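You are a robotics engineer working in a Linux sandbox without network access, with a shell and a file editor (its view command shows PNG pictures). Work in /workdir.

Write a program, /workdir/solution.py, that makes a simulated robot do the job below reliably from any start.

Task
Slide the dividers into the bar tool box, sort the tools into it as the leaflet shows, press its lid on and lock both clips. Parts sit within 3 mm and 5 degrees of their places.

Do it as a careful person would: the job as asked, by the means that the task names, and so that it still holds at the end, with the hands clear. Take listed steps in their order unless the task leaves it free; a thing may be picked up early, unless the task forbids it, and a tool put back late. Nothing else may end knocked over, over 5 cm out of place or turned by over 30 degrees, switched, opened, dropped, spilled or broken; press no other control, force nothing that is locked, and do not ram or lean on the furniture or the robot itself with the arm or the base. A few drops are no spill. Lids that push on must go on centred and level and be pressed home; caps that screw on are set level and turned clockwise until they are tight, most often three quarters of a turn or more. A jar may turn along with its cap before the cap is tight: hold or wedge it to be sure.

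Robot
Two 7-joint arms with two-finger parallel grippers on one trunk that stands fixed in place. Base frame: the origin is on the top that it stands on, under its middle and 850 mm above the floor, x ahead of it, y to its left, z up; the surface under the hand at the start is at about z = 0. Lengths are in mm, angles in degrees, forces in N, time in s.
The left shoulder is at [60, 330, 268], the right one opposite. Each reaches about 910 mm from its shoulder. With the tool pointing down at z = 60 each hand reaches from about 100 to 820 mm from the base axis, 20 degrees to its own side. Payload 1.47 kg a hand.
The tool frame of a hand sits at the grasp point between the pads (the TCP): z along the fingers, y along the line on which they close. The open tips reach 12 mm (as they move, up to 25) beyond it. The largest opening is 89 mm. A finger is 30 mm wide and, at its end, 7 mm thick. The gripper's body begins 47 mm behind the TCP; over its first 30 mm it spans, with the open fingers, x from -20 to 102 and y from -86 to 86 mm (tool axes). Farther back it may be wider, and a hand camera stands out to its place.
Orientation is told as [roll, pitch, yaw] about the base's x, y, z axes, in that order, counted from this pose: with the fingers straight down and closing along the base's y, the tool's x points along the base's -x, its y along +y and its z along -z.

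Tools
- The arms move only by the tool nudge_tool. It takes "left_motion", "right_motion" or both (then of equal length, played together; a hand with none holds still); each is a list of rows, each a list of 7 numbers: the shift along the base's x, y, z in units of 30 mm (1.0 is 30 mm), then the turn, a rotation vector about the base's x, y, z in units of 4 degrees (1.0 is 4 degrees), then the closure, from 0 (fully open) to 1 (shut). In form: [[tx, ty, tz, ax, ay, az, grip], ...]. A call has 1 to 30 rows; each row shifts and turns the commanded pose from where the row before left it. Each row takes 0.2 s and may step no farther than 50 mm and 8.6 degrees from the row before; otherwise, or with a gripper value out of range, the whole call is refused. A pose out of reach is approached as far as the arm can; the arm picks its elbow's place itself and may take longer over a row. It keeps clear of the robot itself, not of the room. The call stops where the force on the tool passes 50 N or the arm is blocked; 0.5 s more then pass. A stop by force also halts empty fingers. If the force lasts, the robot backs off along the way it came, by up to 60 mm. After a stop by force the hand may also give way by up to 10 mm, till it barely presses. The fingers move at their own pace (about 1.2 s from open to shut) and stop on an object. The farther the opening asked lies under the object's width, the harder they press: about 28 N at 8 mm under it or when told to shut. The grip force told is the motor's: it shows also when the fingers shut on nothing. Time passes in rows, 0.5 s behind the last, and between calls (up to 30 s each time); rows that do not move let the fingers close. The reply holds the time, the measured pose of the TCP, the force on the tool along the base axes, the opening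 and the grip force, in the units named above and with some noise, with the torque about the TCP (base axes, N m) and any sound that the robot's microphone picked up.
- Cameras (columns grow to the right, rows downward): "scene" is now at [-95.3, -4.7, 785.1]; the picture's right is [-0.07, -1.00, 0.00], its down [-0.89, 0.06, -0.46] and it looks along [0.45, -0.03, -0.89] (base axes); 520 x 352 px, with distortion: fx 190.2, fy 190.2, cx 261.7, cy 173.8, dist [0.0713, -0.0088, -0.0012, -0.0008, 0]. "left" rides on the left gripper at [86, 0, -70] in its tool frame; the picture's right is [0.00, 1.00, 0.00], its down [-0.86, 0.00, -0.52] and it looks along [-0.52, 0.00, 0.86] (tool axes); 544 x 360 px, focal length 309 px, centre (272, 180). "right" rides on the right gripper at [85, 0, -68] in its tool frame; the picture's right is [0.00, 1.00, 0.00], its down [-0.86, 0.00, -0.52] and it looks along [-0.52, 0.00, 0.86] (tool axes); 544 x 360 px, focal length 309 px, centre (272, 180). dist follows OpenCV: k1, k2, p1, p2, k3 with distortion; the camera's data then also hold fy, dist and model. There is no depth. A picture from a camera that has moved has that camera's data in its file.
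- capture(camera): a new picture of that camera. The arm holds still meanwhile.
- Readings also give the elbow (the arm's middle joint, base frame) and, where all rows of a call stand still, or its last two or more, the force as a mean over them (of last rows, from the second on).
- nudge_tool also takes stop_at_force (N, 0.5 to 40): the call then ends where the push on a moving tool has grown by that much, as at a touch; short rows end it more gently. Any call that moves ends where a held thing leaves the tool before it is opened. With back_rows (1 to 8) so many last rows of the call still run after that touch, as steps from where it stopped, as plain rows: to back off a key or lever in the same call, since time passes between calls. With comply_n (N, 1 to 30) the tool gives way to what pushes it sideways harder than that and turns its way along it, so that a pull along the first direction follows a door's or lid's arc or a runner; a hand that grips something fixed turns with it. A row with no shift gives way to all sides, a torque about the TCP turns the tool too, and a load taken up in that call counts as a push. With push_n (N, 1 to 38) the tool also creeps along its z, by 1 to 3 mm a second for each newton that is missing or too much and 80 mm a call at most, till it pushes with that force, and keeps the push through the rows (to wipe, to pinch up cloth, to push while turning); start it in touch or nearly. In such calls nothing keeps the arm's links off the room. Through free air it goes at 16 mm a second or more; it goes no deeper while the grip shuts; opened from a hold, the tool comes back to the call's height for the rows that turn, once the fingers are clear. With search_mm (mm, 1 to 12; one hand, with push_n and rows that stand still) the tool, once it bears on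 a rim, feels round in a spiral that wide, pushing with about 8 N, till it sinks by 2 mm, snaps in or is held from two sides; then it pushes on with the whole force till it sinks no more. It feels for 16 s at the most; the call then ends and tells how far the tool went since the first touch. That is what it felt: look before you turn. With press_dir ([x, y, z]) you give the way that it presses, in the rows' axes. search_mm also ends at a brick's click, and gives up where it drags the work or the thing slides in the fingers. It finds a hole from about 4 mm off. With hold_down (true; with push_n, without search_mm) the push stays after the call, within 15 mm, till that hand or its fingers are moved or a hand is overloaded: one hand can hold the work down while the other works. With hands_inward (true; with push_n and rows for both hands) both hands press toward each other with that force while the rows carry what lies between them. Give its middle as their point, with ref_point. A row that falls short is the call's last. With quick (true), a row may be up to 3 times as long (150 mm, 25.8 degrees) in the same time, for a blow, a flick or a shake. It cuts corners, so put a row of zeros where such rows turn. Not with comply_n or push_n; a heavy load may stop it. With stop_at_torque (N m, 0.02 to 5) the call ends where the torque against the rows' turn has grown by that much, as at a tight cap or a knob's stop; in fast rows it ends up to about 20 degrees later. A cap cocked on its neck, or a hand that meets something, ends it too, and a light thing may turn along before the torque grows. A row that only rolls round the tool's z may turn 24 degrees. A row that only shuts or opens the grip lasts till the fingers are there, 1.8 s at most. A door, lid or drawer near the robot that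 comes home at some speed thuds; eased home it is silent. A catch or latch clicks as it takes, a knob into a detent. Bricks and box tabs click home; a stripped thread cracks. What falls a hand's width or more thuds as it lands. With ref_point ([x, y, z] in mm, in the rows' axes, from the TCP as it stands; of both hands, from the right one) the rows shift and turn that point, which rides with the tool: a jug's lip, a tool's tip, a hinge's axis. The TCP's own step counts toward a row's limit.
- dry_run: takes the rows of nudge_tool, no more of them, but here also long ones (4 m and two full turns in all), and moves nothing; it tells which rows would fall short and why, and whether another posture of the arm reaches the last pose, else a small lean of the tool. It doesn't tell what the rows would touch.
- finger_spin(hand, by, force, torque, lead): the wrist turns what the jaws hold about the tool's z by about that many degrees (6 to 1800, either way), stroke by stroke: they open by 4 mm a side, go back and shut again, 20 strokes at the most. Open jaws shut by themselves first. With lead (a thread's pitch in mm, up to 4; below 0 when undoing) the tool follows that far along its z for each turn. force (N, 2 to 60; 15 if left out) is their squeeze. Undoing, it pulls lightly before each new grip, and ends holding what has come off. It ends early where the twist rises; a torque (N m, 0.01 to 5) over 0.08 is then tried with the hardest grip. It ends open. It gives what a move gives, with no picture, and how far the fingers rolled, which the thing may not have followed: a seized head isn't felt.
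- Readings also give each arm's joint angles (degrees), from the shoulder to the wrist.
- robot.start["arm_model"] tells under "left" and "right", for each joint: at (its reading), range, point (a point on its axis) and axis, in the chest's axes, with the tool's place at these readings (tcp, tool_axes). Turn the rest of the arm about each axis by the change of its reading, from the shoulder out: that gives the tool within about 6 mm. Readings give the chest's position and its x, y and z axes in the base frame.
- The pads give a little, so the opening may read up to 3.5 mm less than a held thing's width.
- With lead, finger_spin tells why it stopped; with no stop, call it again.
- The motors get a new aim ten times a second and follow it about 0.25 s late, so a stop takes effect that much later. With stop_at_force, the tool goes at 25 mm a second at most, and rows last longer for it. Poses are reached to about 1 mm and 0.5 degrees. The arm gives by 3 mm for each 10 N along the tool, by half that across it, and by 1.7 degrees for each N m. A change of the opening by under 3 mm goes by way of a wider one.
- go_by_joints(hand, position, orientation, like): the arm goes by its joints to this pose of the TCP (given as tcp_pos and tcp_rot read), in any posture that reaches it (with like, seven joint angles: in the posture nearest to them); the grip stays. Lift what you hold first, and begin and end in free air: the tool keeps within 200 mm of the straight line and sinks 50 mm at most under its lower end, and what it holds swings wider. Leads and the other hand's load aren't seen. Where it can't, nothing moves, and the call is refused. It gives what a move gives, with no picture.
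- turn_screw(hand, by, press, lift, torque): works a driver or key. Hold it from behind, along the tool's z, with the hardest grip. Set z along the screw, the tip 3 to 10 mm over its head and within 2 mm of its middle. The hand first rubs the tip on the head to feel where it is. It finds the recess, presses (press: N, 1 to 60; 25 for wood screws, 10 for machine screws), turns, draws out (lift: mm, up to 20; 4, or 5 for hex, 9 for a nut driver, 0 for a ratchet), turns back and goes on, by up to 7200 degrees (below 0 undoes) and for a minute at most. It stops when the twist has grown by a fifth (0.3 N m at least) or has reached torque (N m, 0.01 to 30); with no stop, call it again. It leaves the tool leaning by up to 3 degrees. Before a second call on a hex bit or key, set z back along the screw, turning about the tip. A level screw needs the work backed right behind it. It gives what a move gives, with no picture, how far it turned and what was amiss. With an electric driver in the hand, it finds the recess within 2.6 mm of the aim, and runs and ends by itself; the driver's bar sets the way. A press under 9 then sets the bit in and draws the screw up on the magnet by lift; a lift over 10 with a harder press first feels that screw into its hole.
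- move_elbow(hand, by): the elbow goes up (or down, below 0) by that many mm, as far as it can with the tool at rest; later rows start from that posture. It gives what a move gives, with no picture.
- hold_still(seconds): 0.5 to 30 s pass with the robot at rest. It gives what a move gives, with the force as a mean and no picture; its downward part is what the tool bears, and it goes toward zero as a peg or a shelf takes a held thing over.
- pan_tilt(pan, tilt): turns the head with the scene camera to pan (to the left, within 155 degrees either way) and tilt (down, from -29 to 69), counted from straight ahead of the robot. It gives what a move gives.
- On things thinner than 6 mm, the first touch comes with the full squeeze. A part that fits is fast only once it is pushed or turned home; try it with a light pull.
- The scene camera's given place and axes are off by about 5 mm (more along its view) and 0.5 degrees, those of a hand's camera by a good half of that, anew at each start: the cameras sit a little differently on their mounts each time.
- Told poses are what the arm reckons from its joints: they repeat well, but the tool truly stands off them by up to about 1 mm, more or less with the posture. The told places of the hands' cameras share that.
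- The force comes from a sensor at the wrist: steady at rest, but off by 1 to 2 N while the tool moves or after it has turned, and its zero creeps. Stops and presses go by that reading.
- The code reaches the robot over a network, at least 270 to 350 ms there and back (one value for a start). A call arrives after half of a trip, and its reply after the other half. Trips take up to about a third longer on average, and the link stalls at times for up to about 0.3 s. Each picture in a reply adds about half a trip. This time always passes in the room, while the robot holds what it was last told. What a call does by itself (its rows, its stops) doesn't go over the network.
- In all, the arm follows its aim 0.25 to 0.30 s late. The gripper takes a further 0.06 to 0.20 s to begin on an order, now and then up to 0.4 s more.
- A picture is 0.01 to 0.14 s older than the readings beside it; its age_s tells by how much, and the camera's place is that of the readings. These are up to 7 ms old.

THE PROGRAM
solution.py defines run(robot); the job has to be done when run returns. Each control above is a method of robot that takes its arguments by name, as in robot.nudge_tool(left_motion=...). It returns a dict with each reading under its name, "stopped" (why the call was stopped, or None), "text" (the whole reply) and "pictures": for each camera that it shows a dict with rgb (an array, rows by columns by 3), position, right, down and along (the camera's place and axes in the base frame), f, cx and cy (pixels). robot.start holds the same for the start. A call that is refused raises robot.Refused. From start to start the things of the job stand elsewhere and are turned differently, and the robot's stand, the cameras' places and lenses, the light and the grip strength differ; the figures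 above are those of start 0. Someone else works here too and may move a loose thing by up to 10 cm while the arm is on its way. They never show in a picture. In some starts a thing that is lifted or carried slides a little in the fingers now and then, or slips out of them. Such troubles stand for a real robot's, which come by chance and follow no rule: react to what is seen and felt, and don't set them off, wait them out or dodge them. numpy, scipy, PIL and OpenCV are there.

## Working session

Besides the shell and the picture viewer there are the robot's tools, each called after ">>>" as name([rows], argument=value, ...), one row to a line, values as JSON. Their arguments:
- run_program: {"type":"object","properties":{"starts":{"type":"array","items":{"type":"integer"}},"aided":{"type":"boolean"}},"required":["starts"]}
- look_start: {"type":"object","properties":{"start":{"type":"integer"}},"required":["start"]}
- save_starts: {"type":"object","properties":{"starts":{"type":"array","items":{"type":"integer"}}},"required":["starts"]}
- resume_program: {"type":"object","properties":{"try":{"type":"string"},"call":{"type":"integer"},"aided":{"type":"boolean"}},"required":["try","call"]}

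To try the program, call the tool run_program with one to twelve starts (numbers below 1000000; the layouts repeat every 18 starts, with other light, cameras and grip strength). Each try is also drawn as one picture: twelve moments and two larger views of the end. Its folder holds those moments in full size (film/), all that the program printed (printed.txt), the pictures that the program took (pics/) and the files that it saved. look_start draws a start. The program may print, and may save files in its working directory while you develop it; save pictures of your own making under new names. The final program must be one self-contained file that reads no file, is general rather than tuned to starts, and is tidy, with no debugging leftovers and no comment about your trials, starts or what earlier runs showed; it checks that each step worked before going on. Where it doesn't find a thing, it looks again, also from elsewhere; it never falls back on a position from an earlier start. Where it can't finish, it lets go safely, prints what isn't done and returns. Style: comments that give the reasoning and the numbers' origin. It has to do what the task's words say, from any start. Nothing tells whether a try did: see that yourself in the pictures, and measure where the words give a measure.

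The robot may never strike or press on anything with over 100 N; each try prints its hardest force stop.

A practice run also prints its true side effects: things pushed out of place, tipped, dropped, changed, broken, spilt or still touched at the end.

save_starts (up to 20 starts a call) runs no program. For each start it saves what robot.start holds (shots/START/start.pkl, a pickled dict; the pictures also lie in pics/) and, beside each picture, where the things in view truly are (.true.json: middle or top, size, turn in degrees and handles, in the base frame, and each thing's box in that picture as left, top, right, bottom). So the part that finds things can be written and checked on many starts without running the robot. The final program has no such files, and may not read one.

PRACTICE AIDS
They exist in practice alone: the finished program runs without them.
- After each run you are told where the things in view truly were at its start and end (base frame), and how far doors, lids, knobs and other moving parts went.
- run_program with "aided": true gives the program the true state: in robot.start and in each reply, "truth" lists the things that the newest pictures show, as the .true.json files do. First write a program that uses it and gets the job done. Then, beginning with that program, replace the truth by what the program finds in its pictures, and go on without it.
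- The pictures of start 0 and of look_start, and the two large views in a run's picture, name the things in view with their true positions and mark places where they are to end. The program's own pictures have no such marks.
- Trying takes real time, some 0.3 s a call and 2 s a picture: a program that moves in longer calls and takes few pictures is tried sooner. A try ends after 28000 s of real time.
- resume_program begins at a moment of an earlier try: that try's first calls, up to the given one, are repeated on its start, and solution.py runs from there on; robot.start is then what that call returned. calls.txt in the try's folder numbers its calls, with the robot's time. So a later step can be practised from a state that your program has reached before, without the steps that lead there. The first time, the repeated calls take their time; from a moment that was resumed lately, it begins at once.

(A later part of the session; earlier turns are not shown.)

```bash
cd /workdir/dev && cat p3_things.py
```

```text
# ---------------------------------------------------------------------------------------------
# The things.  Their sizes were measured in pictures and by touch.
# ---------------------------------------------------------------------------------------------

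FLOOR, RIM, LID_TOP = 4.0, 86.0, 90.0           # heights of the box
TRAY_FLOOR = 6.0
HALF_TURN = pose(yaw=180)

# The tool's pose in a thing's frame, the width that is gripped, and the opening on the way in.
Grasp = collections.namedtuple('Grasp', 'cost frame width opening')

# How a thing is slid in its compartment: the tips' height above its middle, the hand's yaw, the
# openings to reach in with and to hold it, and along which of the box's axes the fingers have
# room to go to it; along the other they fetch it as they close.
Slide = collections.namedtuple('Slide', 'height yaw free holding axes')


def pinch(at, width, yaw=0.0, pitch=0.0, inset=0.0):
    """The tool's pose with the finger tips `inset` beyond a point."""
    return tool_pose(at, yaw, pitch) @ pose([0, 0, inset - tip_reach(width)])


class Hold:
    """Moves a held thing by its own poses, which are given in some frame."""

    def __init__(self, arm, in_hand, frame):
        self.arm, self.in_hand, self.frame = arm, in_hand, frame

    def tool(self, where):
        return self.frame @ where @ inverse(self.in_hand)

    def go(self, where, step=30.0):
        self.arm.steer(self.tool(where), step)

    def feel(self, where, force, step=5.0):
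        return self.arm.feel(self.tool(where), force, step)

    def set_down(self, where, force=3.0):
        """Lower the thing till it stands.  It may hang some 15 mm lower than it was gripped."""
        self.go(raised(where, 80))
        return self.feel(raised(where, -3), force) < 20


class Thing:
    """How a thing looks, how it is gripped and how it goes into its place in the box."""

    half = None                 # half of its size along its own axes
    pieces = None
    lying = None                # its pieces when it does not stand, if they are other ones
    doubles = ()                # turns that leave its outline nearly as it was
    leanings = ()               # ways in which it may be propped against another thing
    plain = False               # whether other kinds of things are easily taken for it
    sure = 0.6                  # the least agreement of its outlines with a close view
    sure_packed = 0.5           # the same for a view of the whole box
    sure_fallen = 0.5           # and for two views when it lies anyhow
    near_enough = 2.0           # the task allows 3; the rest is for the error of the measurement
    round = False               # the same all round its z axis
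    squeeze_to = 0.0            # the opening that is asked for to hold it
    slack = 6.0                 # how far the fingers can open in its compartment
    carry_height = TALLEST_LOOSE_THING + 5      # of its lowest point
    slide = None
    retrievable = True          # whether it can be taken out of its compartment again

    def __init__(self, name, place=None):
        self.name, self.place = name, place
        self.pose = None
        self.seen_by = None     # the arms' ideas of a spot differ by 2 to 3, so each has to look
        self.fallen = False     # whether it may lie anyhow: over an edge, or on another thing
        self.packed = False

    def looks(self, frame):
        return self.lying if self.lying and abs(frame[2, 2]) < 0.7 else self.pieces

    def freedom(self, frame):
        """How it can differ from this pose while it stays on the table: see fit."""
        return (0, 1) if self.round and abs(frame[2, 2]) > 0.9 else (0, 1, 5)

    def spins(self):
        """The turns about its z axis that leave it as it was."""
        return [pose(yaw=yaw) for yaw in range(0, 360, 18 if self.round else 180)]

    def rests(self):
        """The ways in which it can lie on the table, the handiest first."""
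        return [pose()]

    def rough_grasps(self):
        """Grasps that serve to set it down elsewhere, or to stand it up."""
        return self.grasps()

    def hull(self):
        return ring(self.half[0], self.half[2], -self.half[2]) if self.round else slab(*self.half)

    def heights(self, frame):
        """Its lowest and its highest point."""
        heights = apply(frame, self.hull())[:, 2]
        return heights.min(), heights.max()

    def covers(self, points):
        points = abs(apply(inverse(self.pose), points))
        if self.round:
            points[..., 0] = length(points[..., :2])
        return (points < self.half + 4).all(-1).any()

    def balls(self):
        radius = np.clip(self.half.min(), 6, 27)
        rows = [np.linspace(-h, h, int(np.ceil(h / 20)) + 1) for h in (self.half - radius).clip(0)]
        return np.array([(*middle, radius) for middle in itertools.product(*rows)])

    def blocks(self):
        top = self.heights(self.pose)[1]
        if self.round and abs(self.pose[2, 2]) > 0.99:
            return [block(*self.pose[:2, 3], top, radius=self.half[0])]
        plan = np.float32(apply(self.pose, self.hull())[:, :2])
        middle, (long, wide), yaw = cv2.minAreaRect(plan)
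        return [block(*middle, top, long / 2, wide / 2, yaw=yaw)]

    def close_view(self, arm):
        """A long thing should lie along the picture, or the fingers hide one of its ends."""
        top = at_height(self.pose, self.heights(self.pose)[1])[:3, 3]
        distance, yaw = 170 + 0.6 * self.half[0], heading(self.pose[:, 0])
        if self.half[0] > 90:
            with contextlib.suppress(NoWay):
                return arm.look(top, distance, yaw + np.array([0, 15, 165, 180, 195, 345]), (0,))
        with contextlib.suppress(NoWay):
            return arm.look(top, distance, tilts=(0, 15, 30))
        return arm.look(top, 260)

    def misplacement(self, box):
        """The shift, in the box's axes, and the angle by which it is off its place."""
        now = inverse(box) @ self.pose
        angle = angle_between(now[:3, 2], self.place[:3, 2])
        if not self.round:
            angle = max(angle, abs(wrap(angle_between(now[:3, 0], self.place[:3, 0]), 180)))
        return now[:3, 3] - self.place[:3, 3], angle

    def confined(self, frame):
        """A pose in the box as it was seen, corrected for what is known by other means."""
        return frame

    def releases(self, grasp):
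        """The poses in the box in which it may be let go."""
        return [self.place, self.place @ HALF_TURN]

    def asides(self):
        """The shifts from its place that are tried in turn as long as it catches."""
        return 2.5 * np.array([(0, 0, 0), (1, 0, 0), (0, 1, 0), (-1, 0, 0), (0, -1, 0)])

    def put(self, hold, where):
        """Bring it down from above the box; tells whether it felt right."""
        return hold.set_down(where)

    def nudge(self, job, shift):
        """Correct a small misplacement without lifting it; False if that cannot be done."""
        height, yaw, free, holding, axes = self.slide
        shift = shift * axes
        arm, tool = job.reach_in([pinch(self.place[:3, 3] + shift + UP * height, free, yaw + turn)
                                  for turn in (0, 180)], free, 33)
        if arm.feel(tool, 4, step=3) > 2:
            raise Trouble('the fingers did not get down to it')
        arm.grip(holding)
        arm.move(shifted(arm.aim, -job.box.pose[:3, :3] @ shift), step=2)
        arm.grip(free)
        return True


class Box(Thing):
    half = np.array([127, 97, 43.0])
    sure = 0.4
    clips = [Piece(slab((end * 142, end * 153.5), 43.5, (53,)), BLUE, 1,
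                   lambda points: abs(points[:, 0]) > 147) for end in (1, -1)]
    pieces = clips + [Piece(slab(119.3, 90.3, (RIM,), 5), DARK),
                      Piece(slab(123, 94, (RIM,), 6), LIGHT),
                      Piece(slab(120.6, 90.8, (FLOOR,), 3), ANY, 0.5)]
    footprint = np.array([(x, y, 5, 0) for x in range(-154, 155, 14) for y in range(-96, 97, 12)
                          if abs(x) < 130 or abs(y) < 50], float)
    # The label and the dividers' guides tell its front from its back.
    marks = [Piece(slab(30, (-92,), (41, 57)), ANY, 2)] + [
        Piece(apply(pose([x, y, 0], yaw=yaw), slab((-4, 0), 3.5, (FLOOR, 48)))) for x, y, yaw in
        ((120, 41.5, 0), (-120, 41.5, 180), (-120, -25, 180), (-40.5, -90, -90), (40.5, -90, -90))]

    def hull(self):
        return slab(127, 97, (0, RIM))

    def blocks(self):
        """The walls, the open clips and their hinges."""
        return blocks_in(self.pose, [part for s in (1, -1) for part in (
            (s * 123.5, 0, RIM, 3.5, 97), (0, s * 93.5, RIM, 127, 3.5),
            (s * 140, 0, 60, 14, 45), (s * 130, 0, 74, 5, 52))])

    def close_view(self, arm):
        """From 270 above, the whole box fits into a picture that lies along it."""
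        middle, yaw = apply(self.pose, [0, 0, 50]), heading(self.pose[:, 0])
        try:
            return arm.look(middle, 270, spins=(yaw, yaw + 180), tilts=(0, 15))
        except NoWay:
            return arm.look(middle, 330)


class Divider(Thing):
    sure_packed, sure_fallen, near_enough = 0.3, 0.7, 2.8
    doubles = [pose(roll=180)]
    leanings = [pose(roll=roll) for roll in (18, 36, 56)]

    def __init__(self, name, size, ribs, place):
        super().__init__(name, place)
        self.half, self.ribs = np.array([size / 2, 1.5, 27.5]), ribs
        plate = [Piece(slab(*self.half), BLUE)]
        self.pieces = plate + [Piece(slab((x - 4, x + 4), 6.5, (-27.5, 17)), BLUE, 0.2,
                                     lambda points: abs(points[:, 1]) > 3.5) for x in ribs]
        # The grooves between its ribs run out at its lower edge only.
        self.lying = plate + [Piece(slab((x - 2, x + 2), 1.5, (-27.5, -17)), DARK, 0.15,
                                    lambda points: abs(points[:, 2] + 22) < 4) for x in ribs]
        self.proud = np.inf     # how far it stands above its seat, at the most, as last felt

    def hull(self):
        return np.vstack([slab(*self.half)] + [slab((x,), 6.5, (-27.5, 17)) for x in self.ribs])

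    def rests(self):
        return [pose(), pose(roll=90)]

    def covers(self, points):
        """Another one may lean on it or lie across it."""
        return (abs(apply(inverse(self.pose), points)) < self.half + 3).all(-1).mean() > 0.3

    def grasps(self):
        """Best by its middle, even on a rib: held beside that it tilts when it slides."""
        spots = [(x, 13 if x in self.ribs else 3) for x in (0, 14, -14, 23, -23, 40, -40)
                 if abs(x) < self.half[0] - 20 and not any(0 < abs(x - r) < 22 for r in self.ribs)]
        return [Grasp(abs(pitch) / 15 + shallow / 7 + abs(x) / 12,
                      pinch([x, 0, 10.5 - width + shallow], width, 0, pitch), width, width + 14)
                for x, width in spots for shallow in (0, 7) for pitch in (0, 20, -20)
                if not (x and pitch)]

    def rough_grasps(self):
        """Lying flat, it is taken by its long edges, away from where the other hand will grip.

        The fingers' ends are rounded, so only their corners catch a plate that has no ribs.
        """
        spots = (30,) if self.half[0] < 60 else (48, 28) if self.half[0] < 100 else (60, 90, 30)
        return [Grasp(rank + (7 - inset) / 4 + abs(pitch) / 10,
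                      pose([end * x, 0, 0], roll=90) @ pinch([0, 0, 0], 55, yaw, pitch, inset),
                      54.3, 64)
                for rank, x in enumerate(spots) for end in (1, -1) for yaw in (0, 180)
                for pitch, inset in ((0, 7), (0, 4.5), (15, 0), (-15, 0), (30, -3), (-30, -3))
                if pitch or self.ribs]

    def confined(self, frame):
        """Its ends are hidden in the guides, but the walls leave it no room to shift that way."""
        across = self.place[:3, 1] * (inverse(self.place) @ frame)[1, 3]
        return pose(self.place[:3, 3] + across + UP * np.clip(self.proud, 0, 45), frame[:3, :3])

    def misplacement(self, box):
        """That of the worse end: one that has missed its guide is at least 5 off."""
        ends = [[-self.half[0], 0, 0], [self.half[0], 0, 0]]
        shifts = apply(inverse(box) @ self.pose, ends) - apply(self.place, ends)
        return max(shifts, key=length), super().misplacement(box)[1]

    def asides(self):
        return [self.place[:3, :2] @ by for by in ((0, 0), (0, 2), (0, -2), (3, 0), (-3, 0))]

    def put(self, hold, where):
        """One end is laid against the box's wall and slid down it into the guide."""
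        lead = -1 if where[:2, 0].sum() > 0 else 1
        corner = np.array([lead * self.half[0], 0, -27.5])
        # The long one has only 2 mm of play between two walls, so it enters one end first.
        tilt = 4 * lead * (self.half[0] > 100)

        def at(beyond, height, pitch=0.0):
            moved = pose(corner + [lead * beyond, 0, height - FLOOR], pitch=pitch)
            return where @ moved @ pose(-corner)

        hold.go(at(-3.5, RIM + 18, tilt))
        height = RIM - 9 + hold.feel(at(-3.5, RIM - 10, tilt), 3)
        if height > RIM - (3 if tilt else 6):
            return False
        hold.go(at(1.8, height, tilt), step=2)
        if tilt:
            hold.feel(at(1.6, height), 4, step=2)
        self.proud = hold.feel(at(1.0, FLOOR - 4), 6) - 4
        return self.proud < 16

    def nudge(self, job, shift):
        """One that is in its guides but stands proud is pressed home."""
        if length(shift[:2]) > self.near_enough or shift[2] < 1:
            return False
        top = self.place @ pinch([0, 0, 27.5], 0, 90)
        arm, tool = job.reach_in([top, top @ HALF_TURN], 0, shift[2] + 10)
        before, self.proud = self.proud, arm.feel(raised(tool, -10), 12, step=3) - 10
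        return self.proud < before - 1


class Charger(Thing):
    half = np.array([20, 12, 29.0])
    slide = Slide(-4, 0, 34, 0, (1, 0, 0))
    pieces = [Piece(slab(19.5, 11.5, (12,), 2), LIGHT, 0.5),
              Piece(slab(20, 12, (-29, 13), 2), ANY, 1.5)]
    lying = [Piece(slab(20, 12, (-29, 13), 2), cue) for cue in (ANY, LIGHT)] + [
        Piece(slab((x - 1, x + 1), 3.2, (13, 29)), DARK, 0.5, lambda points: points[:, 2] > 16)
        for x in (-6.3, 6.3)]
    doubles = [pose([0, 0, -8], pitch=pitch) @ pose([0, 0, 8]) for pitch in (90, 180, 270)]
    sure_packed, sure_fallen, plain = 0.58, 0.52, True

    def looks(self, frame):
        """Only its prongs tell whether it stands or lies on its narrow side."""
        return self.lying if self.fallen else self.pieces

    def grasps(self):
        """By its body or, where the fingers have no room beside that, by its prongs."""
        return [Grasp(abs(pitch) / 15, pinch([0, 0, 3], 24, 0, pitch, 7), 24, 44)
                for pitch in (0, 15, -15, 30, -30)] + [Grasp(9, pinch([0, 0, 16], 6.4), 6.4, 18)]

    def rests(self):
        return [pose(), pose(roll=90), pose(pitch=90)]

    def rough_grasps(self):
        return [Grasp(abs(pitch) / 30, pinch([0, 0, -3], width, yaw, pitch, -2), width, width + 16)
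                for pitch in (0, 20, -20, 45, -45, 90, -90) for width, yaw in ((24, 0), (40, 90))]

    def releases(self, grasp):
        """A leaning hand has to lean away from the end wall."""
        return [where for where in super().releases(grasp) if (where @ grasp.frame)[0, 2] < 0.01]


class Roll(Thing):
    half = np.array([29, 29, 20.0])
    sure, sure_fallen, slack = 0.72, 0.7, 5.0
    round = plain = True
    slide = Slide(12, 90, 1, 11, (1, 1, 0))     # fingers that are 11 apart just fill its hole
    pieces = [Piece(ring(29, 20)), Piece(ring(20.2, 20), DARK, 2), Piece(ring(29, -20, 20))]
    lying = [Piece(ring(29, -20, 20), cue) for cue in (ANY, LIGHT)]

    def grasps(self):
        """Its compartment has no room for two fingers beside it, so its wall is pinched."""
        return [Grasp(0, pinch([20.7, 0, 4], 17, yaw), 16.7, 28) for yaw in (90, -90)]

    def rests(self):
        return [pose(), pose(pitch=90)]

    def rough_grasps(self):
        return [Grasp(abs(pitch) / 60, pinch([0, 0, 3], 58, 0, pitch, 5), 57.5, 78)
                for pitch in (0, 20, -20, 45, -45, 60, -60)] + self.grasps() + [
            Grasp(1, pose(pitch=90) @ pinch([0, 0, 8], 40, 90), 39.5, 54)]

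    def releases(self, grasp):
        return [shifted(self.place, [-7, 0, 0])]        # leaves room for the outer finger


class Cup(Thing):
    half = np.array([26.3, 26.3, 24.0])
    sure, sure_fallen, slack = 0.7, 0.58, 10.0
    round = plain = True
    squeeze_to = 45.0           # thin plastic: this presses with about 15 N
    slide = Slide(14, 0, 64, squeeze_to, (1, 1, 0))
    pieces = [Piece(ring(26.8, 24), LIGHT, 0.5), Piece(ring(24.8, 24), DARK, 0.5),
              Piece(ring(26.3, 24)),
              Piece(np.vstack([ring(25, 22), ring(17, -24)]), ANY, 1, lambda p: p[:, 2] < 18)]
    lying = [Piece(ring(26.3, 24), LIGHT, 0.6), Piece(ring(26, 24, 9), ANY, 0.6)] + [
        Piece(np.vstack([ring(23, 9), ring(16.3, -24)]), cue, 0.7, lambda p: p[:, 2] < 8)
        for cue in (ANY, LIGHT)]
    upturned = [Piece(ring(26, 9)), Piece(ring(26, 9, 24), LIGHT), Piece(ring(16.3, -24))]

    def looks(self, frame):
        return self.upturned if frame[2, 2] < -0.7 else super().looks(frame)

    def hull(self):
        return np.vstack([ring(26, 24, 9), ring(16.3, -24)])

    def grasps(self):
        return [Grasp(abs(pitch) / 15, pinch([0, 0, 20], 52, 0, pitch, 8), 51.5, 72)
                for pitch in (0, 15, -15, 30, -30)]

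    def rests(self):
        return [pose(), pose(pitch=74), pose(pitch=90), pose(pitch=180)]

    def rough_grasps(self):
        return [Grasp((72 - opening) / 10, pinch([0, 0, z], 52, 0, side * pitch, 5), 51.5, opening)
                for pitch, z in ((0, 20), (40, 20), (60, 18), (80, 16), (115, 5), (135, 6))
                for side in (1, -1) for opening in (72, 60)]


class Whisk(Thing):
    half = np.array([27, 27, 52.5])
    sure, sure_fallen, slack = 0.48, 0.42, 4.0
    round = plain = True
    slide = Slide(16.5, 90, 47, 36, (0, 1, 0))  # no room beside it: the tips hold it from above
    pieces = [Piece(ring(27, 52)), Piece(ring(27, -52, 52)),
              Piece(np.vstack([ring(23.5, 46), ring(11, -5)]), DARK)]
    # When it lies, its handle and its head show through the clear case.
    lying = [Piece(ring(11.3, -49.5, -5), BROWN, 1, lambda points: points[:, 2] < -7),
             Piece(np.vstack([ring(12.5, 0), ring(20.5, 18), ring(23.5, 30), ring(24, 38)]),
                   BROWN, 1, lambda points: abs(points[:, 2] - 20) < 17.5),
             Piece(ring(13.5, -5, 0), DARK, 0.5), Piece(ring(27, -52, 52))]
    doubles = [pose(pitch=180)]

    def grasps(self):
        """Aslant, so that the hand clears the table both while it stands and when it lies."""
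        return [Grasp(abs(60 - abs(pitch)) / 20, pinch([0, 0, 36], 54, 0, pitch, 5), 53.2, 76)
                for pitch in (60, -60, 75, -75, 45, -45, 85, -85)]

    def rests(self):
        return [pose(), pose(pitch=90)]

    def rough_grasps(self):
        return [Grasp(0, pinch([0, 0, z], 54, 0, side * pitch, 5), 53.2, 68) for side in (1, -1)
                for pitch, z in ((0, 36), (20, 36), (45, 36), (60, 36), (90, 0), (130, -30))]

    def releases(self, grasp):
        """Its foot is on the floor, the held end 12 degrees up: only the tips fit beside it."""
        return [pose([78, -77.5, FLOOR], roll=12) @ pose([0, 52.5, 27], roll=-90)
                @ pose(yaw=90 * np.sign(grasp.frame[0, 2]))]

    def put(self, hold, where):
        hold.go(shifted(where, [0, 3, 92]))
        hold.feel(shifted(where, [0, 3, 25]), 3)
        return hold.feel(raised(where, -3), 3) < 20


def bundle(half_length):
    """Seven straws: six of them lie round the middle one."""
    ends = [6.7 * np.exp(1j * turn) + 3.3 * np.exp(1j * (turn + aside))
            for turn in np.arange(6) * np.pi / 3 for aside in (-0.4, 0.4)]
    return np.array([(x, p.real, p.imag) for x in (-half_length, half_length) for p in ends])


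class Straws(Thing):
    """The hand does not fit into their lane, so one end is set down and the other let sink."""

    half = np.array([100, 10, 9.0])
    slack, carry_height, retrievable = 4.0, 150.0, False
    near_enough = 2.1
    incline = skid = off_wall = None

    def grasps(self):
        return [Grasp(pitch / 20 + abs(roll) / 4,
                      pose([84 - pitch / 3, 0, pitch / 4 + abs(roll) / 5], roll=roll)
                      @ pinch([0, 0, -6], 20, 0, pitch) @ spin, 19.2, 27)
                for roll in (0, 15, -15) for pitch in (0, 20) for spin in self.spins()
                if not (roll and pitch)]

    def rough_grasps(self):
        return [grasp._replace(frame=shifted(grasp.frame, [back, 0, 0]))
                for back in (-80, -40, 0) for grasp in self.grasps()]

    def blocks(self):
        return blocks_in(self.pose, [(0, 0, 3, 100, 10), (0, 0, 9, 100, 6.5)])

    def confined(self, frame):
        """The clear wall mirrors it, but it cannot lie in the wall."""
        return shifted(frame, [0, min(80 - frame[1, 3], 0), 0])

    def releases(self, grasp):
        roll = np.degrees(np.arctan(grasp.frame[2, 1] / grasp.frame[1, 1]))
        return [shifted(self.place, [0, 0.7, 0]) @ spin
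                @ pose([self.skid - 100, 0, -9], pitch=-self.incline)
                @ pose([100, 0, 9], roll=-roll) for spin in self.spins()]

    def put(self, hold, where):
        hold.go(shifted(where, [0, -self.off_wall, 100]))
        left = hold.feel(shifted(where, [0, -self.off_wall, 5]), 2)
        if left > 25:
            return False
        hold.go(raised(where, 5 + 1.2 * left), step=2)
        hold.feel(raised(where, -4), 1.5, step=2)
        return True

    def nudge(self, job, shift):
        """The shut fingers draw it along its lane; they lean so as to miss the other bundle."""
        if abs(shift[0]) < 1.6:
            return False
        top = pose([45, min(self.place[1, 3] + 7, 72), FLOOR + 19], roll=8)
        arm, tool = job.reach_in([top @ pinch([0, 0, 0], 0, yaw) for yaw in (90, -90)], 0, 70)
        if arm.feel(raised(tool, 2), 3) > 2:
            raise Trouble('the fingers did not get down to it')
        arm.press(2.5, -UP)
        arm.press(2.5, -UP, tool, shifted(tool, -job.box.pose[:3, 0] * shift[0]))
        return True


class WhiteStraws(Straws):
    sure, sure_packed = 0.5, 0.37
    pieces = [Piece(bundle(100), LIGHT), Piece(bundle(13.2), GREEN)]
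    incline, skid, off_wall = 28.5, 6.3, 4.0    # the outer finger has to stay above the rim


class BlackStraws(Straws):
    sure, sure_packed = 0.45, 0.55
    pieces = [Piece(bundle(100), DARK, 2),
              Piece(bundle(14), LIGHT, 1, lambda points: abs(points[:, 0]) > 13.9)]
    incline, skid, off_wall = 19.5, 2.8, 0.0    # the inner finger has to stay above the divider


class Lid(Thing):
    half = np.array([127, 97, 18.0])
    sure, slack = 0.65, 16.0
    home = False                # whether it has been heard or felt to go home
    pieces = [Piece(slab(48, 7, (10, 18), 1), BLUE),            # the handle
              Piece(slab(119, 89, (-8,), 4), YELLOW),           # inside its blue seal
              Piece(slab(127, 97, (-18, -5), 2))]
    leanings = [pose(roll=25), pose(roll=42), pose(pitch=20), pose(pitch=34),
                pose(roll=22, pitch=18), pose(roll=-22, pitch=18)]

    def grasps(self):
        return [Grasp(abs(pitch) / 10, pinch([0, 0, 2 + abs(pitch) / 6], 14, 0, pitch), 14, 40)
                for pitch in (0, 20, -20)]

    def blocks(self):
        return blocks_in(self.pose, [(0, 0, -5, 127, 97), (0, 0, 18, 48, 7)])

    def confined(self, frame):
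        """Once it is home, the box's rim centres it."""
        return self.place if self.home else raised(frame, 4)

    def asides(self):
        return np.vstack([super().asides(), super().asides()[1:] @ rot(2, 45) * 1.5])

    def put(self, hold, where):
        """Where it has caught on the rim it stands 3 or more too high."""
        hold.go(raised(where, 25))
        hold.arm.heard = ''
        proud = hold.feel(raised(where, -8), 15, step=3) - 8
        self.home = 'snap' in hold.arm.heard
        return self.home or abs(proud) < 1.5

    def nudge(self, job, shift):
        """Press on its handle, and feel whether that is at the right height."""
        top = shifted(self.place, shift * (1, 1, 0))
        arm, tool = job.reach_in([top @ pinch([0, 0, 18], 0, yaw) for yaw in (90, -90)], 0, 25)
        arm.heard = ''
        proud = arm.feel(raised(tool, -15), 25, step=3) - 15
        self.home = 'snap' in arm.heard or abs(proud) < 1.5
        return self.home


def packing_list():
    """The leaflet's steps in their order, with each thing's place in the box."""
    return [
        Divider('long divider', 238, (-40.5, 40.5), pose([0, 41.5, 31.5])),
        Divider('left cross divider', 128, (0,), pose([-40.5, -25, 31.5], yaw=90)),
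        Divider('right cross divider', 128, (0,), pose([40.5, -25, 31.5], yaw=90)),
        Divider('short divider', 77, (), pose([-81, -25, 31.5])),
        Charger('charger', pose([-81, 8.25, 33])),
        Roll('sticker roll', pose([-81, -58.25, 24])),
        *(Cup(f'cup {n + 1}', pose([0, -25, 28 + 14 * n])) for n in range(3)),
        Whisk('whisk', pose([81, -25, 31], roll=-90)),
        WhiteStraws('white straws', pose([0, 79.3, 13])),
        BlackStraws('black straws', pose([0, 58.7, 13])),
        Lid('lid', pose([0, 0, 97]))]
```

```bash
cd /workdir/dev && ./sum.py 40 66 68 70 71 57 58| cut -c1-900 | grep -v '^$' | head -60; ls /workdir/runs/040_start66
```

```text
== 57 {stok}{lon#45[0,1,0]}{lef#71[-1,-1,0]}
   right cross#93|L11.1|I0.88[-1.7 0  7.1] 0.8 t([0,0,0],0,1)|L9.6|I0.89[-1.2 0 0 ] 0.7 t([-1,0,0],0,1)
{sho#124[-1,-1,0]}{cha#149[-2,-2,0]}
   sticker roll#173|I0.95[-5.3 1.3 0 ] 0.0 t([-5,1,0],0,0)|I0.97[ 1.7 1.1 0 ] 0.0 t([2,1,0],0,0)|I0.96[ 1.  0.8 0 ] 0.0 t([1,1,0],0,0)
{cup#219[-2,0,0]}{cup#242[0,0,0]}{cup#265[0,-1,0]}
   whisk#288|L10.1|I0.87[-5.8 -1.6 0. ] 0.9 t([-6,-2,0],90,1)|L5.8|!Trouble the fingers did not get down to it|I0.92[ 7.8 -1.7 0. ] 0.3 t([7,-2,0],90,1)|L30.8|!Trouble the fingers did not get down to it|I0.88[ 7.9 -1.7 0 ] 0.0 t([7,-2,0],90,1)|!Trouble the fingers did not get down to it|I0.92[ 6.5 -1.6 0 ] 0.1 t([6,-1,0],90,0)|I0.91[ 1.5 0. 0 ] 0.3 t([0,0,0],90,0)
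{whi#353[2,0,0]}{bla#374[1,-1,0]}{cha#395[-1,-2,0]}
   sticker roll#397|I0.95[ 1.1 0.8 0 ] 0.0 t([2,1,0],0,0)
{cup#399[0,-1,0]}{whi#401[0,0,0]}
   lid#403|L8.0|I0.94[ 0. 0. -0.] 0.0 t([0,0,0],0,0)
   right clip#425|CLIP True right 3.8 -1 [ 0. -25.]
   left clip#455|CLIP True left 3.3 1 [0. 0.]|VERDICT {} [-0.0, -0.0]|real 1526 cpu 59
== 58 {stok}{lon#45[0,-1,0]}{lef#72[0,-1,0]}
   right cross#93|L9.1|I0.85[0.6 0. 5.1] 0.4 t([0,0,0],0,0)|L9.8|I0.85[-0.9 0 0 ] 0.6 t([-1,0,0],0,0)
{sho#125[0,1,0]}
   charger#146|I0.83[1. 0.8 0. ] 3.5 t([1,-2,0],0,0)|I0.84[-4.4 1.8 0. ] 1.4 t([0,-1,0],0,-1)|L21.9|!Trouble the fingers did not get down to it|I0.84[0 -1. -0.] 0.2 t([0,-1,0],0,-1)
   sticker roll#188|L6.9|I0.98[-6.8 -1. 0 ] 0.0 t([-6,-2,0],0,0)|I0.96[-0.3 -0.4 0 ] 0.0 t([0,-1,0],0,0)
{cup#226[2,0,0]}
   cup 2#251|I0.99[ 2.1 0.8 0 ] 0.0 t([3,0,0],0,0)|I0.99[ 0.5 0.9 0 ] 0.0 t([1,1,0],0,0)
{cup#282[1,1,0]}
   whisk#302|L11.1|I0.88[ 8.2 -2.2 0 ] 2.0 t([9,-2,0],90,2)|!Trouble the fingers did not get down to it|I0.84[ 7.2 -2.6 0 ] 1.9 t([8,-3,0],90,2)|I0.85[-1.  0.8 0 ] 0.0 t([-1,0,0],90,0)
   white straws#350|I0.84[ 3.4 0.7 0 ] 3.1 t([4,-1,0],0,-1)|I0.85[-0.6 -1.1 0 ] 0.1 t([0,-1,0],0,-1)
   black straws#381|L11.0|I0.80[ 3.7 9.4 0 ] 0.0 t([4,-2,0],0,0)|I0.84[ 0.  8.8 0 ] 0.0 t([1,-1,0],0,0)
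{cha#413[0,0,0]}
   sticker roll#415|I0.96[-0.2 -0.6 0 ] 0.0 t([0,0,0],0,0)
{cup#417[1,2,0]}{whi#419[-1,1,0]}
   lid#421|!Lost it slipped out of the right hand|!Trouble it is not to be seen near its place|HUNT lid|NOTE exam 0.84 [ 346 -290  24] err [-1 2 -2] 0/1|NOTE exam 0.84 [ 346 -291  24] err [-1 1 -2] 0/1|NOTE exam 0.87 [ 349 -292  24] err [ 2 0 -2] 0/1|NOTE exam 0.84 [ 347 -291  24] err [ 0 1 -2] 0/1|NOTE exam 0.87 [ 349 -292  24] err [ 2 0 -2] 0/1|NOTE exam 0.85 [ 346 -291  24] err [-1 1 -2] 0/1|I0.87[ 0. 0. -0.] 0.0 t([0,0,0],0,-1)
   right clip#502|CLIP True left 2.6 -1 [0. 0.]
   left clip#532|CLIP True right 2.6 1 [0. 0.]|VERDICT {} [-0.0, -0.0]|real 1732 cpu 87
== 66 {stok}{lon#46[-1,0,0]}{lef#73[1,-1,0]}
   right cross#94|!Lost it slipped out of the right hand|HUNT right cross|NOTE exam 0.79 [275 232 34] err [2 0 0] 0/0|NOTE exam 0.82 [274 232 34] err [1 0 0] 0/0|NOTE exam 0.84 [273 234 34] err [0 2 0] 0/0|I0.90[-0.6 0 0 ] 0.3 t([-1,-1,0],0,0)
{sho#142[0,-1,0]}
   charger#163|RELAY x2|!Lost it slipped out of the left hand|HUNT charger|NOTE exam 0.78 [155 433 12] err [ 1 -1 0] 90/90|NOTE exam 0.00 x3|!NoWay no hand can get at the charger|!NoWay the left hand does not get down to [155. 433. 49|!NoWay no hand can get at the charger|NOTE exam 0.79 [154 433 12] err [ 0 -1 0] 90/90|!NoWay no hand can get at the charger|!NoWay the left hand does not get down to [154. 433. 49|!NoWay no hand can get at the charger|NOTE exam 0.73 [154 433 12] err [ 0 -1 0] 90/90|!NoWay no hand can get at the charger|!NoWay the left hand does not get down to [154. 433. 49|!NoWay no hand can get at the charger|NOTE exam 0.78 [155 433 12] err [ 1 -1 0] 90/90|!NoWay no hand can get at the charger|!NoWay the left hand does not get down to [155. 433. 49|!NoWay no hand can get at the charger|NOTE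 exam 0.76 [154 433 12] err [ 0 -1 0] 90/90|!NoWay no hand can get at the charger|!
== 68 
   stock|REF x12|!NoWay the right arm finds no clear way to [ 206. -162.
{lon#59[-1,0,0]}{lef#85[0,0,0]}{rig#106[0,0,0]}{sho#127[0,-1,0]}
   charger#148|I0.95[ 4.9 -1.6 0 ] 1.0 t([4,-3,0],0,0)|I0.93[ 0.3 -0.6 0 ] 0.1 t([-1,-1,0],0,0)
{sti#178[0,0,0]}
   cup 1#213|I1.00[-2.8 -2.8 0 ] 0.0 t([-3,-3,0],0,0)|I1.00[-1. -2. -0.] 0.0 t([-1,-3,0],0,0)|I1.00[ 0.1 -2.1 0 ] 0.0 t([0,-2,0],0,0)
   cup 2#259|I0.99[-1. -1.9 0 ] 0.0 t([-1,-2,0],0,0)|I0.99[-0.5 -1.7 0 ] 0.0 t([-1,-2,0],0,0)
   cup 3#289|I1.00[-0.3 -2.1 0 ] 0.0 t([0,-2,0],0,0)|I1.00[ 0.4 -3.4 0 ] 0.0 t([0,-3,0],0,0)|I1.00[0 -2.6 0 ] 0.0 t([0,-3,0],0,0)|I1.00[ 0.1 -2.3 0 ] 0.0 t([0,-2,0],0,0)|NOTE room [34.4 2.5 0. ] [ 0.  0. -20.2]
   whisk#355|REF|L10.4|I0.88[-7.9 -1. 0 ] 0.2 t([-8,0,0],90,0)|!Trouble the fingers did not get down to it|I0.89[-6.5 -1.6 0 ] 0.3 t([-7,-1,0],90,-1)|I0.89[ 0. -0.6 0 ] 0.2 t([0,1,0],90,0)
{whi#400[-1,0,0]}{bla#421[0,-1,0]}{cha#447[0,-1,0]}
   sticker roll#449|I0.96[ 0.2 0.1 0 ] 0.0 t([1,0,0],0,0)
   cup 3#451|I1.00[ 0.1 -2.4 0 ] 0.0 t([0,-2,0],0,0)|I1.00[ 0. -2.9 0 ] 0.0 t([1,-3,0],0,0)|I1.00[ 0.3 -2.5 0 ] 0.0 t([0,-2,0],0,0)|I0.99[-0.3 -2.6 0 ] 0.0 t([0,-2,0],0,0)|I1.00[ 0.4 -3.5 0 ] 0.0 t([1,-3,0],0,0)|I1.00[-0.3 -2.6 0 ] 0.0 t([0,-2,0],0,0)|I1.00[ 0.1 -2.5 0 ] 0.0 t([0,-2,0],0,0)
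{whi#524[1,-1,0]}
   lid#526|L8.0|I0.91[ 0. 0. -0.] 0.0 t([0,0,0],0,0)
   right clip#553|CLIP True right 14.5 1 [ 0. -12.]
   left clip#586|CLIP True left 2.6 1 [0. 0.]|VERDICT {'cup 1': ([0, -3, 0], 0, 0), 'cup 2': ([0, -3, 0], 0, 0), 'cup 3': ([0, -3, 0], 0, 0)} [-0.0, -0.0]|real 2015 cpu 72
== 70 
   stock|REF x12|!NoWay the left arm finds no clear way to [ 146. -120. 
{lon#60[1,1,0]}{lef#87[0,-1,0]}{rig#109[0,1,0]}{sho#130[0,-1,0]}{cha#155[-1,0,0]}
   sticker roll#179|REF x4|I0.90[-6.6 -0.5 0 ] 0.0 t([-6,0,0],0,0)|I0.90[-1.3 -0.1 0 ] 0.0 t([-1,1,0],0,0)
{cup#215[0,1,0]}{cup#234[0,0,0]}
   cup 3#259|I0.96[-0.2 0.2 0. ] 0.0 t([0,0,0],0,0)|NOTE room [32.9 1.9 0. ] [ 0.  0. -20.]
   whisk#299|L11.8|I0.88[8.1 2.7 0. ] 2.7 t([8,3,0],90,3)|!Trouble the fingers did not get down to it|I0.85[6.9 3.4 0. ] 2.8 t([7,4,0],90,3)|I0.85[-0.3 1.1 0. ] 0.7 t([0,2,0],90,0)
{whi#341[0,-1,0]}{bla#362[1,0,0]}{cha#383[-1,1,0]}
   sticker roll#385|I0.89[-1.2 0.2 0 ] 0.0 t([0,0,0],0,0)
{cup#387[0,0,0]}{whi#389[0,2,0]}
   lid#391|L8.4|I0.86[ 0. 0. -0.] 0.0 t([0,0,0],0,0)
calls.txt
film
film.png
log.txt
pics
printed.txt
shots.pks
solution.py
state142.pkl
state163.pkl
state46.pkl
state73.pkl
state94.pkl
```

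```bash
cd /workdir/dev && cat dbg.py | head -170; ./lg 40 66 160 215 170 | head -70
```

```text
# ---- development wrapper
import sys, time, pickle, traceback
class Spy:
    def __init__(s, robot):
        s._r = robot; s.start = robot.start; s.Refused = robot.Refused; s.truth = {}; s.n = 0; s.watch = None; s.tag = ''; s.last = robot.start; s.shots = open('shots.pks', 'wb')
        s.log = open('log.txt', 'w'); s.note(robot.start)
    def note(s, o):
        s.now = o.get('truth') or getattr(s, 'now', [])
    def __getattr__(s, name):
        f = getattr(s._r, name)
        def call(**k):
            try: o = f(**k)
            except s.Refused as e:
                print('   REFUSED', name, e, k if name == 'go_by_joints' else '', file=s.log, flush=True); raise
            s.n += 1; s.note(o)
            if s.n > MAXCALLS: raise RuntimeError('too many calls')
            if 'time_s' in o: s.last = o
            if name == 'capture':
                c = k['camera']; p = dict(o['pictures'][c]); im = p.pop('rgb'); p.update(png=cv2.imencode('.png', im)[1], tag=s.tag, hand=c, truth=o.get('truth'), call=s.n)
                if c != 'scene': p.update(pose=tool_pose(s.last[c + '_tcp_pos'], *s.last[c + '_tcp_rot'][::-1]), w=s.last[c + '_width'], mount=s.job.arms[c == 'right'].mount.copy(), box=s.job.box.pose, load=s.job.arms[c == 'right'].load)
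                pickle.dump(p, s.shots); s.shots.flush()
            h = k.get('hand') or ('left' if 'left_motion' in k else 'right' if 'right_motion' in k else getattr(s, 'h', 'left')); s.h = h
            extra = [l for l in o['text'].split('\n') if not l.startswith(('time_s', 'left_', 'right_', 'chest', 'head', 'taken', 'left joints allow', 'right joints allow', 'stops so far'))]
            opt = {a: b for a, b in k.items() if a not in ('hand', 'left_motion', 'right_motion', 'position', 'orientation', 'like')}
            t = f'   #{s.n} {name[:5]} {h[0]} {opt or ""}'
            if h + '_motion' in k: t += ' d=' + str((np.sum(k[h + '_motion'], 0)[:3] * 30).round(1).tolist())
            if 'time_s' in o: t += f" t={o['time_s']} {o[h+'_tcp_pos']} {o[h+'_tcp_rot']} F{o[h+'_ft_force']} T{o[h+'_wrist_torque']} w={o[h+'_width']}/{o[h+'_finger_force']}"
            if name == 'go_by_joints': t += ' q' + str(np.round(o[h + '_joint angles']).astype(int).tolist())
            if s.watch and s.watch[1].load is not None:
                th, arm, hold = s.watch; P = arm.pose
                if 'time_s' in o: r = o[arm.name + '_tcp_rot']; P = tool_pose(o[arm.name + '_tcp_pos'], *r[::-1])
                C = [(apply(inverse(P), x['centre']) - hold[:3, 3], x) for x in s.now if x['name'] == TRUE[th.name[:4]]]
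                if C: d, x = min(C, key=lambda c: length(c[0])); t += f" INHAND{d.round().astype(int).tolist()} tilt {x['tilt']}/{angle_between((P @ hold)[:3, 2], UP):.0f}"
            extra = [l.replace('the force on the tool changed by as much as was asked', 'FORCE').split('; the commanded')[0] for l in extra]
            print(t.replace(', ', ','), *extra, file=s.log, flush=True)
            return o
        return call
TRUE = {'long': 'long divider', 'left': 'cross divider', 'righ': 'cross divider', 'shor': 'short divider', 'char': 'spare charger', 'stic': 'sticker roll', 'cup ': 'small measuring cup', 'whis': 'cased whisk', 'whit': 'straw bundle', 'blac': 'straw bundle', 'lid': 'tool box lid', 'box': 'bar tool box'}
RESUME = None; HOOK = None; MAXCALLS = 900; MAXHUNTS = 5
def _near(th, p):
    C = [x for x in SPY.now if x['name'] == TRUE[th.name[:4]]]
    return min(C, key=lambda x: length(p - x['centre'])) if C else None
def _true_off(job, th):
    b = _near(job.box, np.zeros(3))
    if not b: return None
    B = pose([*b['centre'][:2], 0], yaw=heading(job.box.pose[:, 0])); x = _near(th, (B @ th.place)[:3, 3])
    return x and ((apply(inverse(B), x['centre']) - th.place[:3, 3]).round().astype(int).tolist(), x.get('tilt'), round(wrap(x['yaw'] - b['yaw'], 90)) if th.name[:3] not in ('cup', 'sti') else 0)
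def _wrap(cls, name, before=None, after=None):
    f = getattr(cls, name)
    def g(*a, **k):
        old = SPY.tag; SPY.tag = name + ' ' + ' '.join(x.name for x in a if isinstance(x, Thing))
        if before: before(*a)
        try: r = f(*a, **k)
        finally: SPY.tag = old
        if after: after(r, *a)
        return r
    setattr(cls, name, g)
_agreement = agreement; SCORES = []
def agreement(*a): SCORES.append(_agreement(*a)); return SCORES[-1]
def _scores(): o = np.sort(SCORES)[::-1][:4]; SCORES.clear(); return ' '.join('%.2f' % x for x in o)
def _spot(r, job, th, *a):
    x = r and _near(th, th.pose[:3, 3])
    print('SPOT', th.name, r, _scores(), *((th.pose[:3, 3].round(), 'err', th.pose[:3, 3] - x['centre'], round(wrap(heading(th.pose[:, 0]) - x['yaw'], 180), 1)) if x else ()))
def _insp(r, job, th, *a): print('INSPECT', th.name, _scores(), *((th.misplacement(job.box.pose)[0], round(th.misplacement(job.box.pose)[1], 1)) if th.pose is not None else ('LOST',)), 'true', _true_off(job, th))
def _save(job, th):
    print('STEP', getattr(th, 'name', th), 'call', SPY.n, 'cpu', round(time.process_time()))
    keep = [(o, o.robot) for o in (job, *job.arms)]
    for o, _ in keep: o.robot = None
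    st = dict(things=[t.__dict__ for t in job.things + [job.box]], room=job.room.__dict__, arms=[(a.camera, a.mount, a.closure, a.aim) for a in job.arms], trays=job.trays)
    st['things'] = [{k: v for k, v in d.items() if k in ('pose', 'packed', 'home', 'proud', 'fallen')} for d in st['things']]
    for o, r in keep: o.robot = r
    pickle.dump(st, open(f'state{SPY.n}.pkl', 'wb'))
def _hunt(job, th, *a):
    print('HUNT', th.name); SPY.hunts = SPY.__dict__.get('hunts', 0) + 1
    if SPY.hunts > MAXHUNTS: raise RuntimeError('too many hunts')
def _init(r, job, *a): SPY.job = job
def _picked(r, job, th, route): SPY.watch = (th, route.arm, r)
_wrap(Job, '__init__', None, _init); _wrap(Job, 'spot', lambda *a: SCORES.clear(), _spot); _wrap(Job, 'inspect', None, _insp); _wrap(Job, 'pack', _save); _wrap(Job, 'lock', _save)
_wrap(Job, 'still_there', lambda *a: SCORES.clear(), lambda r, job, th, arm: print('STILL', th.name, r, _scores()))
_wrap(Job, 'choose', None, lambda r, job, th, *a: print('CHOOSE', th.name, r.arm.name, round(r.cost, 1), 'grasp', round(r.grasp.cost, 1), r.grasp.width, '' if r.into_box else 'RELAY'))
_wrap(Job, 'make_room', lambda j: setattr(SPY, 'b0', j.box.pose), lambda r, j: j.box.pose is SPY.b0 or print('NOTE room', *difference(SPY.b0, j.box.pose))); _wrap(Job, 'pick', None, _picked); _wrap(Job, 'locate'); _wrap(Job, 'survey'); _wrap(Job, 'calibrate'); _wrap(Job, 'hunt', _hunt)
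_wrap(Job, 'stroke_clip', lambda t, E, h: print('CLIP', h, t.arm.name, round(t.cost, 1), t.side, np.round(np.degrees(np.arcsin(-t.path[0][:3, 2] @ E[:3, :2])))), lambda r, t, *a: 'click' in t.arm.heard or print('NOTE no click')); Job.stroke_clip = staticmethod(Job.stroke_clip)
def _exam(r, job, th, arm):
    x = r[1] is not None and _near(th, r[1][:3, 3])
    print('NOTE exam %.2f' % r[0], *((r[1][:3, 3].round().astype(int), 'err', (r[1][:3, 3] - x['centre']).round().astype(int), '%.0f/%d' % (angle_between(r[1][:3, 2], UP), x['tilt'])) if x else ()))
_wrap(Job, 'examine', None, _exam); _wrap(Job, 'hand_over', None, lambda r, *a: print('NOTE handed', r[0].arm.name, round(r[0].cost, 1), r[1][:3, 3]))
_wrap(Job, 'box_has_moved', None, lambda r, *a: r and print('NOTE box moved', _scores()))
_wrap(Arm, 'feel', None, lambda r, *a: r and print('   left', round(r, 1)))
_Ti = Trouble.__init__
def _trouble(s, *a): _Ti(s, *a); print('RAISE', type(s).__name__, *a)
Trouble.__init__ = _trouble
_run = run
def run(robot):
    np.set_printoptions(precision=1, suppress=True, linewidth=200)
    spy = Spy(robot); out = sys.stdout; sys.stdout = spy.log; t0 = time.time()
    globals()['SPY'] = spy
    if RESUME:
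        st = pickle.load(open(RESUME, 'rb')); s0 = pickle.load(open('/workdir/shots/0/start.pkl', 'rb'))
        spy.start = dict(s0, **{k: v for k, v in robot.hold_still(seconds=.5).items() if k != 'pictures'}); spy.last = spy.start
        def stock(job):
            for t, d in zip(job.things + [job.box], st['things']): t.__dict__.update(d)
            job.room.__dict__.update(st['room']); job.trays = st['trays']
            for a, d in zip(job.arms, st['arms']): a.camera, a.mount, a.closure, a.aim = d
        Job.take_stock = stock; pk = Job.pack; Job.pack = lambda job, th: th.packed or pk(job, th)
    if HOOK: HOOK()
    try:
        _run(spy)
        if 'truth' in robot.start:
            job = spy.job; spy.tag = 'final'; job.box.close_view(job.arms[1]); last = spy.now; job.arms[1].park(); spy.now = last
            O = {t.name: _true_off(job, t) for t in job.things}; bad = {n: o for n, o in O.items() if not o or length(o[0]) > 2.9 or abs(o[2]) > 4 or abs(wrap(o[1], 90)) > 4 and 'straw' not in n}
            print('FINAL', O); print('VERDICT', bad, [x.get('now') for x in spy.now if 'clip' in x['name']])
    except Exception:
        traceback.print_exc(file=spy.log); print('CRASH', traceback.format_exc()[-300:], file=out)
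    finally:
        print('real', round(time.time() - t0), 'cpu', round(time.process_time())); spy.log.flush(); sys.stdout = out
#160 r d=[0,0,110.8] [353.6,-66.8,175.4] [-0.2,-0.2,-80.9] F[0.2,0.1,0.2] w=7.9/0.1
#161 r d=[0,0,0] [353.6,-66.8,174.9] [-0.3,-0.2,-80.9] F[0.1,0.2,-0.1] w=88.8/0.1
#162 go_by r [428.8,-140.2,215.1] [-0.3,31.2,9.1] F[-0.5,-0.2,0.1] w=88.8/0.1 q[-23,24,54,99,-7,96,-154]
SPOT box True 0.86 0.09 [ 390. -141. 0.] err [ -0.8 2.1 -43. ] -0.1
INSPECT short divider 0.86 0.86 0.86 0.86 [ 0. -0.8 0.1] 0.5 true ([0, -1, 0], 0, 0)
STEP charger call 163 cpu 35
CHOOSE charger left 4.8 grasp 1.5 40 RELAY
#164 go_by r [230.2,-532.6,408.3] [0.1,0.1,129.8] F[0.2,0,-0.1] w=88.8/0.1 q[-49,-38,0,120,0,98,1]
#165 go_by l [484.8,333.4,421.4] [-15.6,15.9,-146.2] F[-0.6,-0.1,-0.5] w=88.8/0 q[-1,-10,12,99,-20,91,46]
#166 go_by l [353.7,-146.7,216.3] [-0.2,31.1,-170.8] F[-0.5,-0.1,-0.1] w=88.8/0 q[52,14,18,107,-41,60,100]
SPOT box True 0.92 0.47 [ 391. -143. 0.] err [ 0.3 -0.3 -43. ] -0.3
#168 go_by l [74.9,112.9,296.8] [0,31.2,-29.8] F[-0.1,-0.8,-0.2] w=88.8/0 q[63,-32,1,136,18,103,-146]
#169 go_by l [74.6,112.5,136.6] [-0.2,31.3,-30.1] F[-0.3,-1.1,0.4] w=88.8/0 q[64,-22,3,155,20,74,-154]
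SPOT charger True 0.97 0.30 [ 41. 130. 29.] err [ 1. -1. 0.] -0.4
CHOOSE charger left 4.9 grasp 1.5 40 RELAY
#171 l d=[0,0,0] [74.6,112.7,136.5] [-0.2,31.2,-30.1] F[0.1,-1.1,-0.3] w=55.9/0
#172 go_by l [178.4,118.6,180.3] [37.1,-0.7,58.5] F[-0.3,-0.5,-0.1] w=55.9/0.2 q[42,-11,8,138,11,89,-76]
#173 go_by l [56.3,120.1,164.6] [0,-44.8,146.6] F[-0.3,-0.2,-0.5] w=55.9/0.1 q[34,-17,30,147,27,91,16]
#174 l d=[0.2,-0.3,-78] [56.4,120,86.2] [0,-45.3,146.8] F[-0.2,0.2,0.2] w=55.9/0
STILL charger True 0.85
#176 l {f4} d=[0.1,-0.2,-41.6] [56.7,119.6,45] [-0.2,-44.8,147] F[0,0.2,0.2] w=55.9/0
#177 l d=[0,0,0] [56.8,119.6,45] [-0.2,-44.7,147] F[0,0.2,0.1] w=40/26.4
#178 l d=[0,0,14] [56.9,119.4,59.1] [-0.2,-44.7,147] F[0.2,0,-1.2] w=40/27.8
#179 l d=[0,0,106] [56.7,119.4,165.5] [-0.2,-44.7,147] F[0.5,-0.1,-0.5] w=40/27.2
#180 l d=[0,0,10] [56.5,119.5,175.4] [-0.2,-44.7,147] F[0.1,-0.2,-0.4] w=40/27.1 INHAND[-1,-1,1] tilt 0/0
#181 go_by l [194.2,472.9,164.7] [0,-44.9,-135.2] F[0.1,0,-0.5] w=40/27.3 q[-37,-8,-9,140,-1,93,0] INHAND[-1,0,0] tilt 0/0
#182 l d=[-0.7,0.6,-39.8] [193.1,473.7,124.8] [0.1,-45.1,-134.7] F[0.1,-0.1,-0.3] w=40/27.7 INHAND[-1,0,1] tilt 0/0
#183 l {f3} d=[0.4,-0.2,-82.9] [193.3,473.9,65.3] [0,-45.3,-135.1] F[-0.3,0.1,-0.2] w=0/23.1 INHAND[1,1,53] tilt 90/0 the held thing left the tool
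#184 l d=[0,0,0] [193,475.1,65.1] [0,-45.3,-135.1] F[0.1,0,0] w=46.4/0
RAISE Lost it slipped out of the left hand
#185 l d=[0,0,109.7] [192.2,474.6,175.6] [0,-45.1,-135.1] F[-0.3,0.2,-0.5] w=46.4/0.1
charger: it slipped out of the left hand
HUNT charger
#186 l d=[0,0,0] [192.1,474.6,175.2] [0,-45.3,-135.1] F[-0.4,0.1,-0.1] w=88.3/0
#187 go_by l [202,264.7,315.6] [-17.4,30.2,-98.8] F[-0.6,0.5,0.1] w=88.3/0.1 q[36,-38,7,136,-11,113,125]
#189 go_by l [191.3,432.6,101.9] [0.2,31.3,0.3] F[-0.7,0,0.1] w=88.3/0.1 q[-44,-26,23,163,-4,70,156]
#191 go_by l [179.7,465,204.5] [-16.1,25.1,-7] F[-0.4,-0.1,0.1] w=88.3/0 q[-54,-32,13,149,-2,91,132]
#192 go_by l [153.7,498.5,148] [-26.4,13.6,-10.2] F[-0.4,0.1,0.1] w=88.3/0.1 q[-62,-23,3,152,-1,80,114]
NOTE exam 0.78 [155 433 12] err [ 1 -1 0] 90/90
#194 go_by l [249.7,400.5,217.5] [-15.3,25.4,-36.5] F[-0.3,0,-0.3] w=88.3/0.1 q[-30,-29,16,144,-2,91,130]
#195 go_by l [255.4,256,124.1] [-0.1,31.2,-60] F[-0.4,0.1,0.1] w=88.3/0.1 q[2,-22,33,154,-4,72,152]
#197 go_by l [277,280.7,223.6] [-15.7,24.4,-67.1] F[-0.7,0.3,-0.1] w=88.3/0.1 q[4,-25,14,140,-3,92,132]
#198 go_by l [293.6,321.1,161.7] [-26.4,13.5,-70.1] F[-0.3,-0.2,-0.1] w=88.3/0.1 q[-1,-16,4,144,0,81,116]
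NOTE exam 0.00
#200 go_by l [274.7,194,209.3] [17.2,-23.8,141.3] F[0,0.3,-0.4] w=88.3/0 q[19,-18,3,138,11,88,-16]
#201 go_by l [206.4,90.8,102.6] [-0.1,31.3,0.1] F[-0.1,-0.5,0.4] w=88.3/0 q[41,-6,2,147,23,65,-152]
#203 go_by l [124.1,73,155] [14.5,4.3,-25.4] F[-0.6,-0.3,0.2] w=88.3/0 q[57,-25,22,151,4,67,-132]
NOTE exam 0.00
#205 go_by l [301.5,320.4,124.4] [0.1,31.2,60.3] F[-0.1,-0.2,-0.4] w=88.3/0 q[-11,-18,-6,154,21,68,-148]
#207 go_by l [275.7,239.1,169] [14.5,4.3,34.5] F[-0.7,-0.4,-0.2] w=88.3/0 q[27,-31,-1,154,-4,72,-118]
NOTE exam 0.00
RAISE NoWay no hand can get at the charger
RAISE NoWay the left hand does not get down to [155. 433. 49.]
charger: the left hand does not get down to [155. 433. 49.]
RAISE NoWay no hand can get at the charger
#209 go_by l [154.2,470.3,102] [-0.2,31.4,90] F[-0.3,-0.5,0.2] w=88.3/0 q[-43,-25,-28,162,1,70,-156]
#211 go_by l [187.8,437.4,203.9] [14.3,24.8,80.7] F[-0.2,0,0] w=88.3/0 q[-31,-36,-12,151,-2,92,-141]
#212 go_by l [211.3,400.2,148] [26.4,13.5,70.4] F[-0.1,-0.6,0.3] w=88.3/0.1 q[-13,-30,-4,158,-7,82,-126]
NOTE exam 0.79 [154 433 12] err [ 0 -1 0] 90/90
RAISE NoWay no hand can get at the charger
RAISE NoWay the left hand does not get down to [154. 433. 49.]
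charger: the left hand does not get down to [154. 433. 49.]
RAISE NoWay no hand can get at the charger
#214 go_by l [187.1,437.4,204] [14.7,25,81.4] F[-0.2,-0.3,-0.4] w=88.3/0.1 q[-28,-36,-14,151,-2,92,-139]
#215 go_by l [154.2,470.2,102.1] [0.1,31.3,90.2] F[-0.2,0,0.3] w=88.3/0 q[-43,-26,-28,162,1,70,-156]
```

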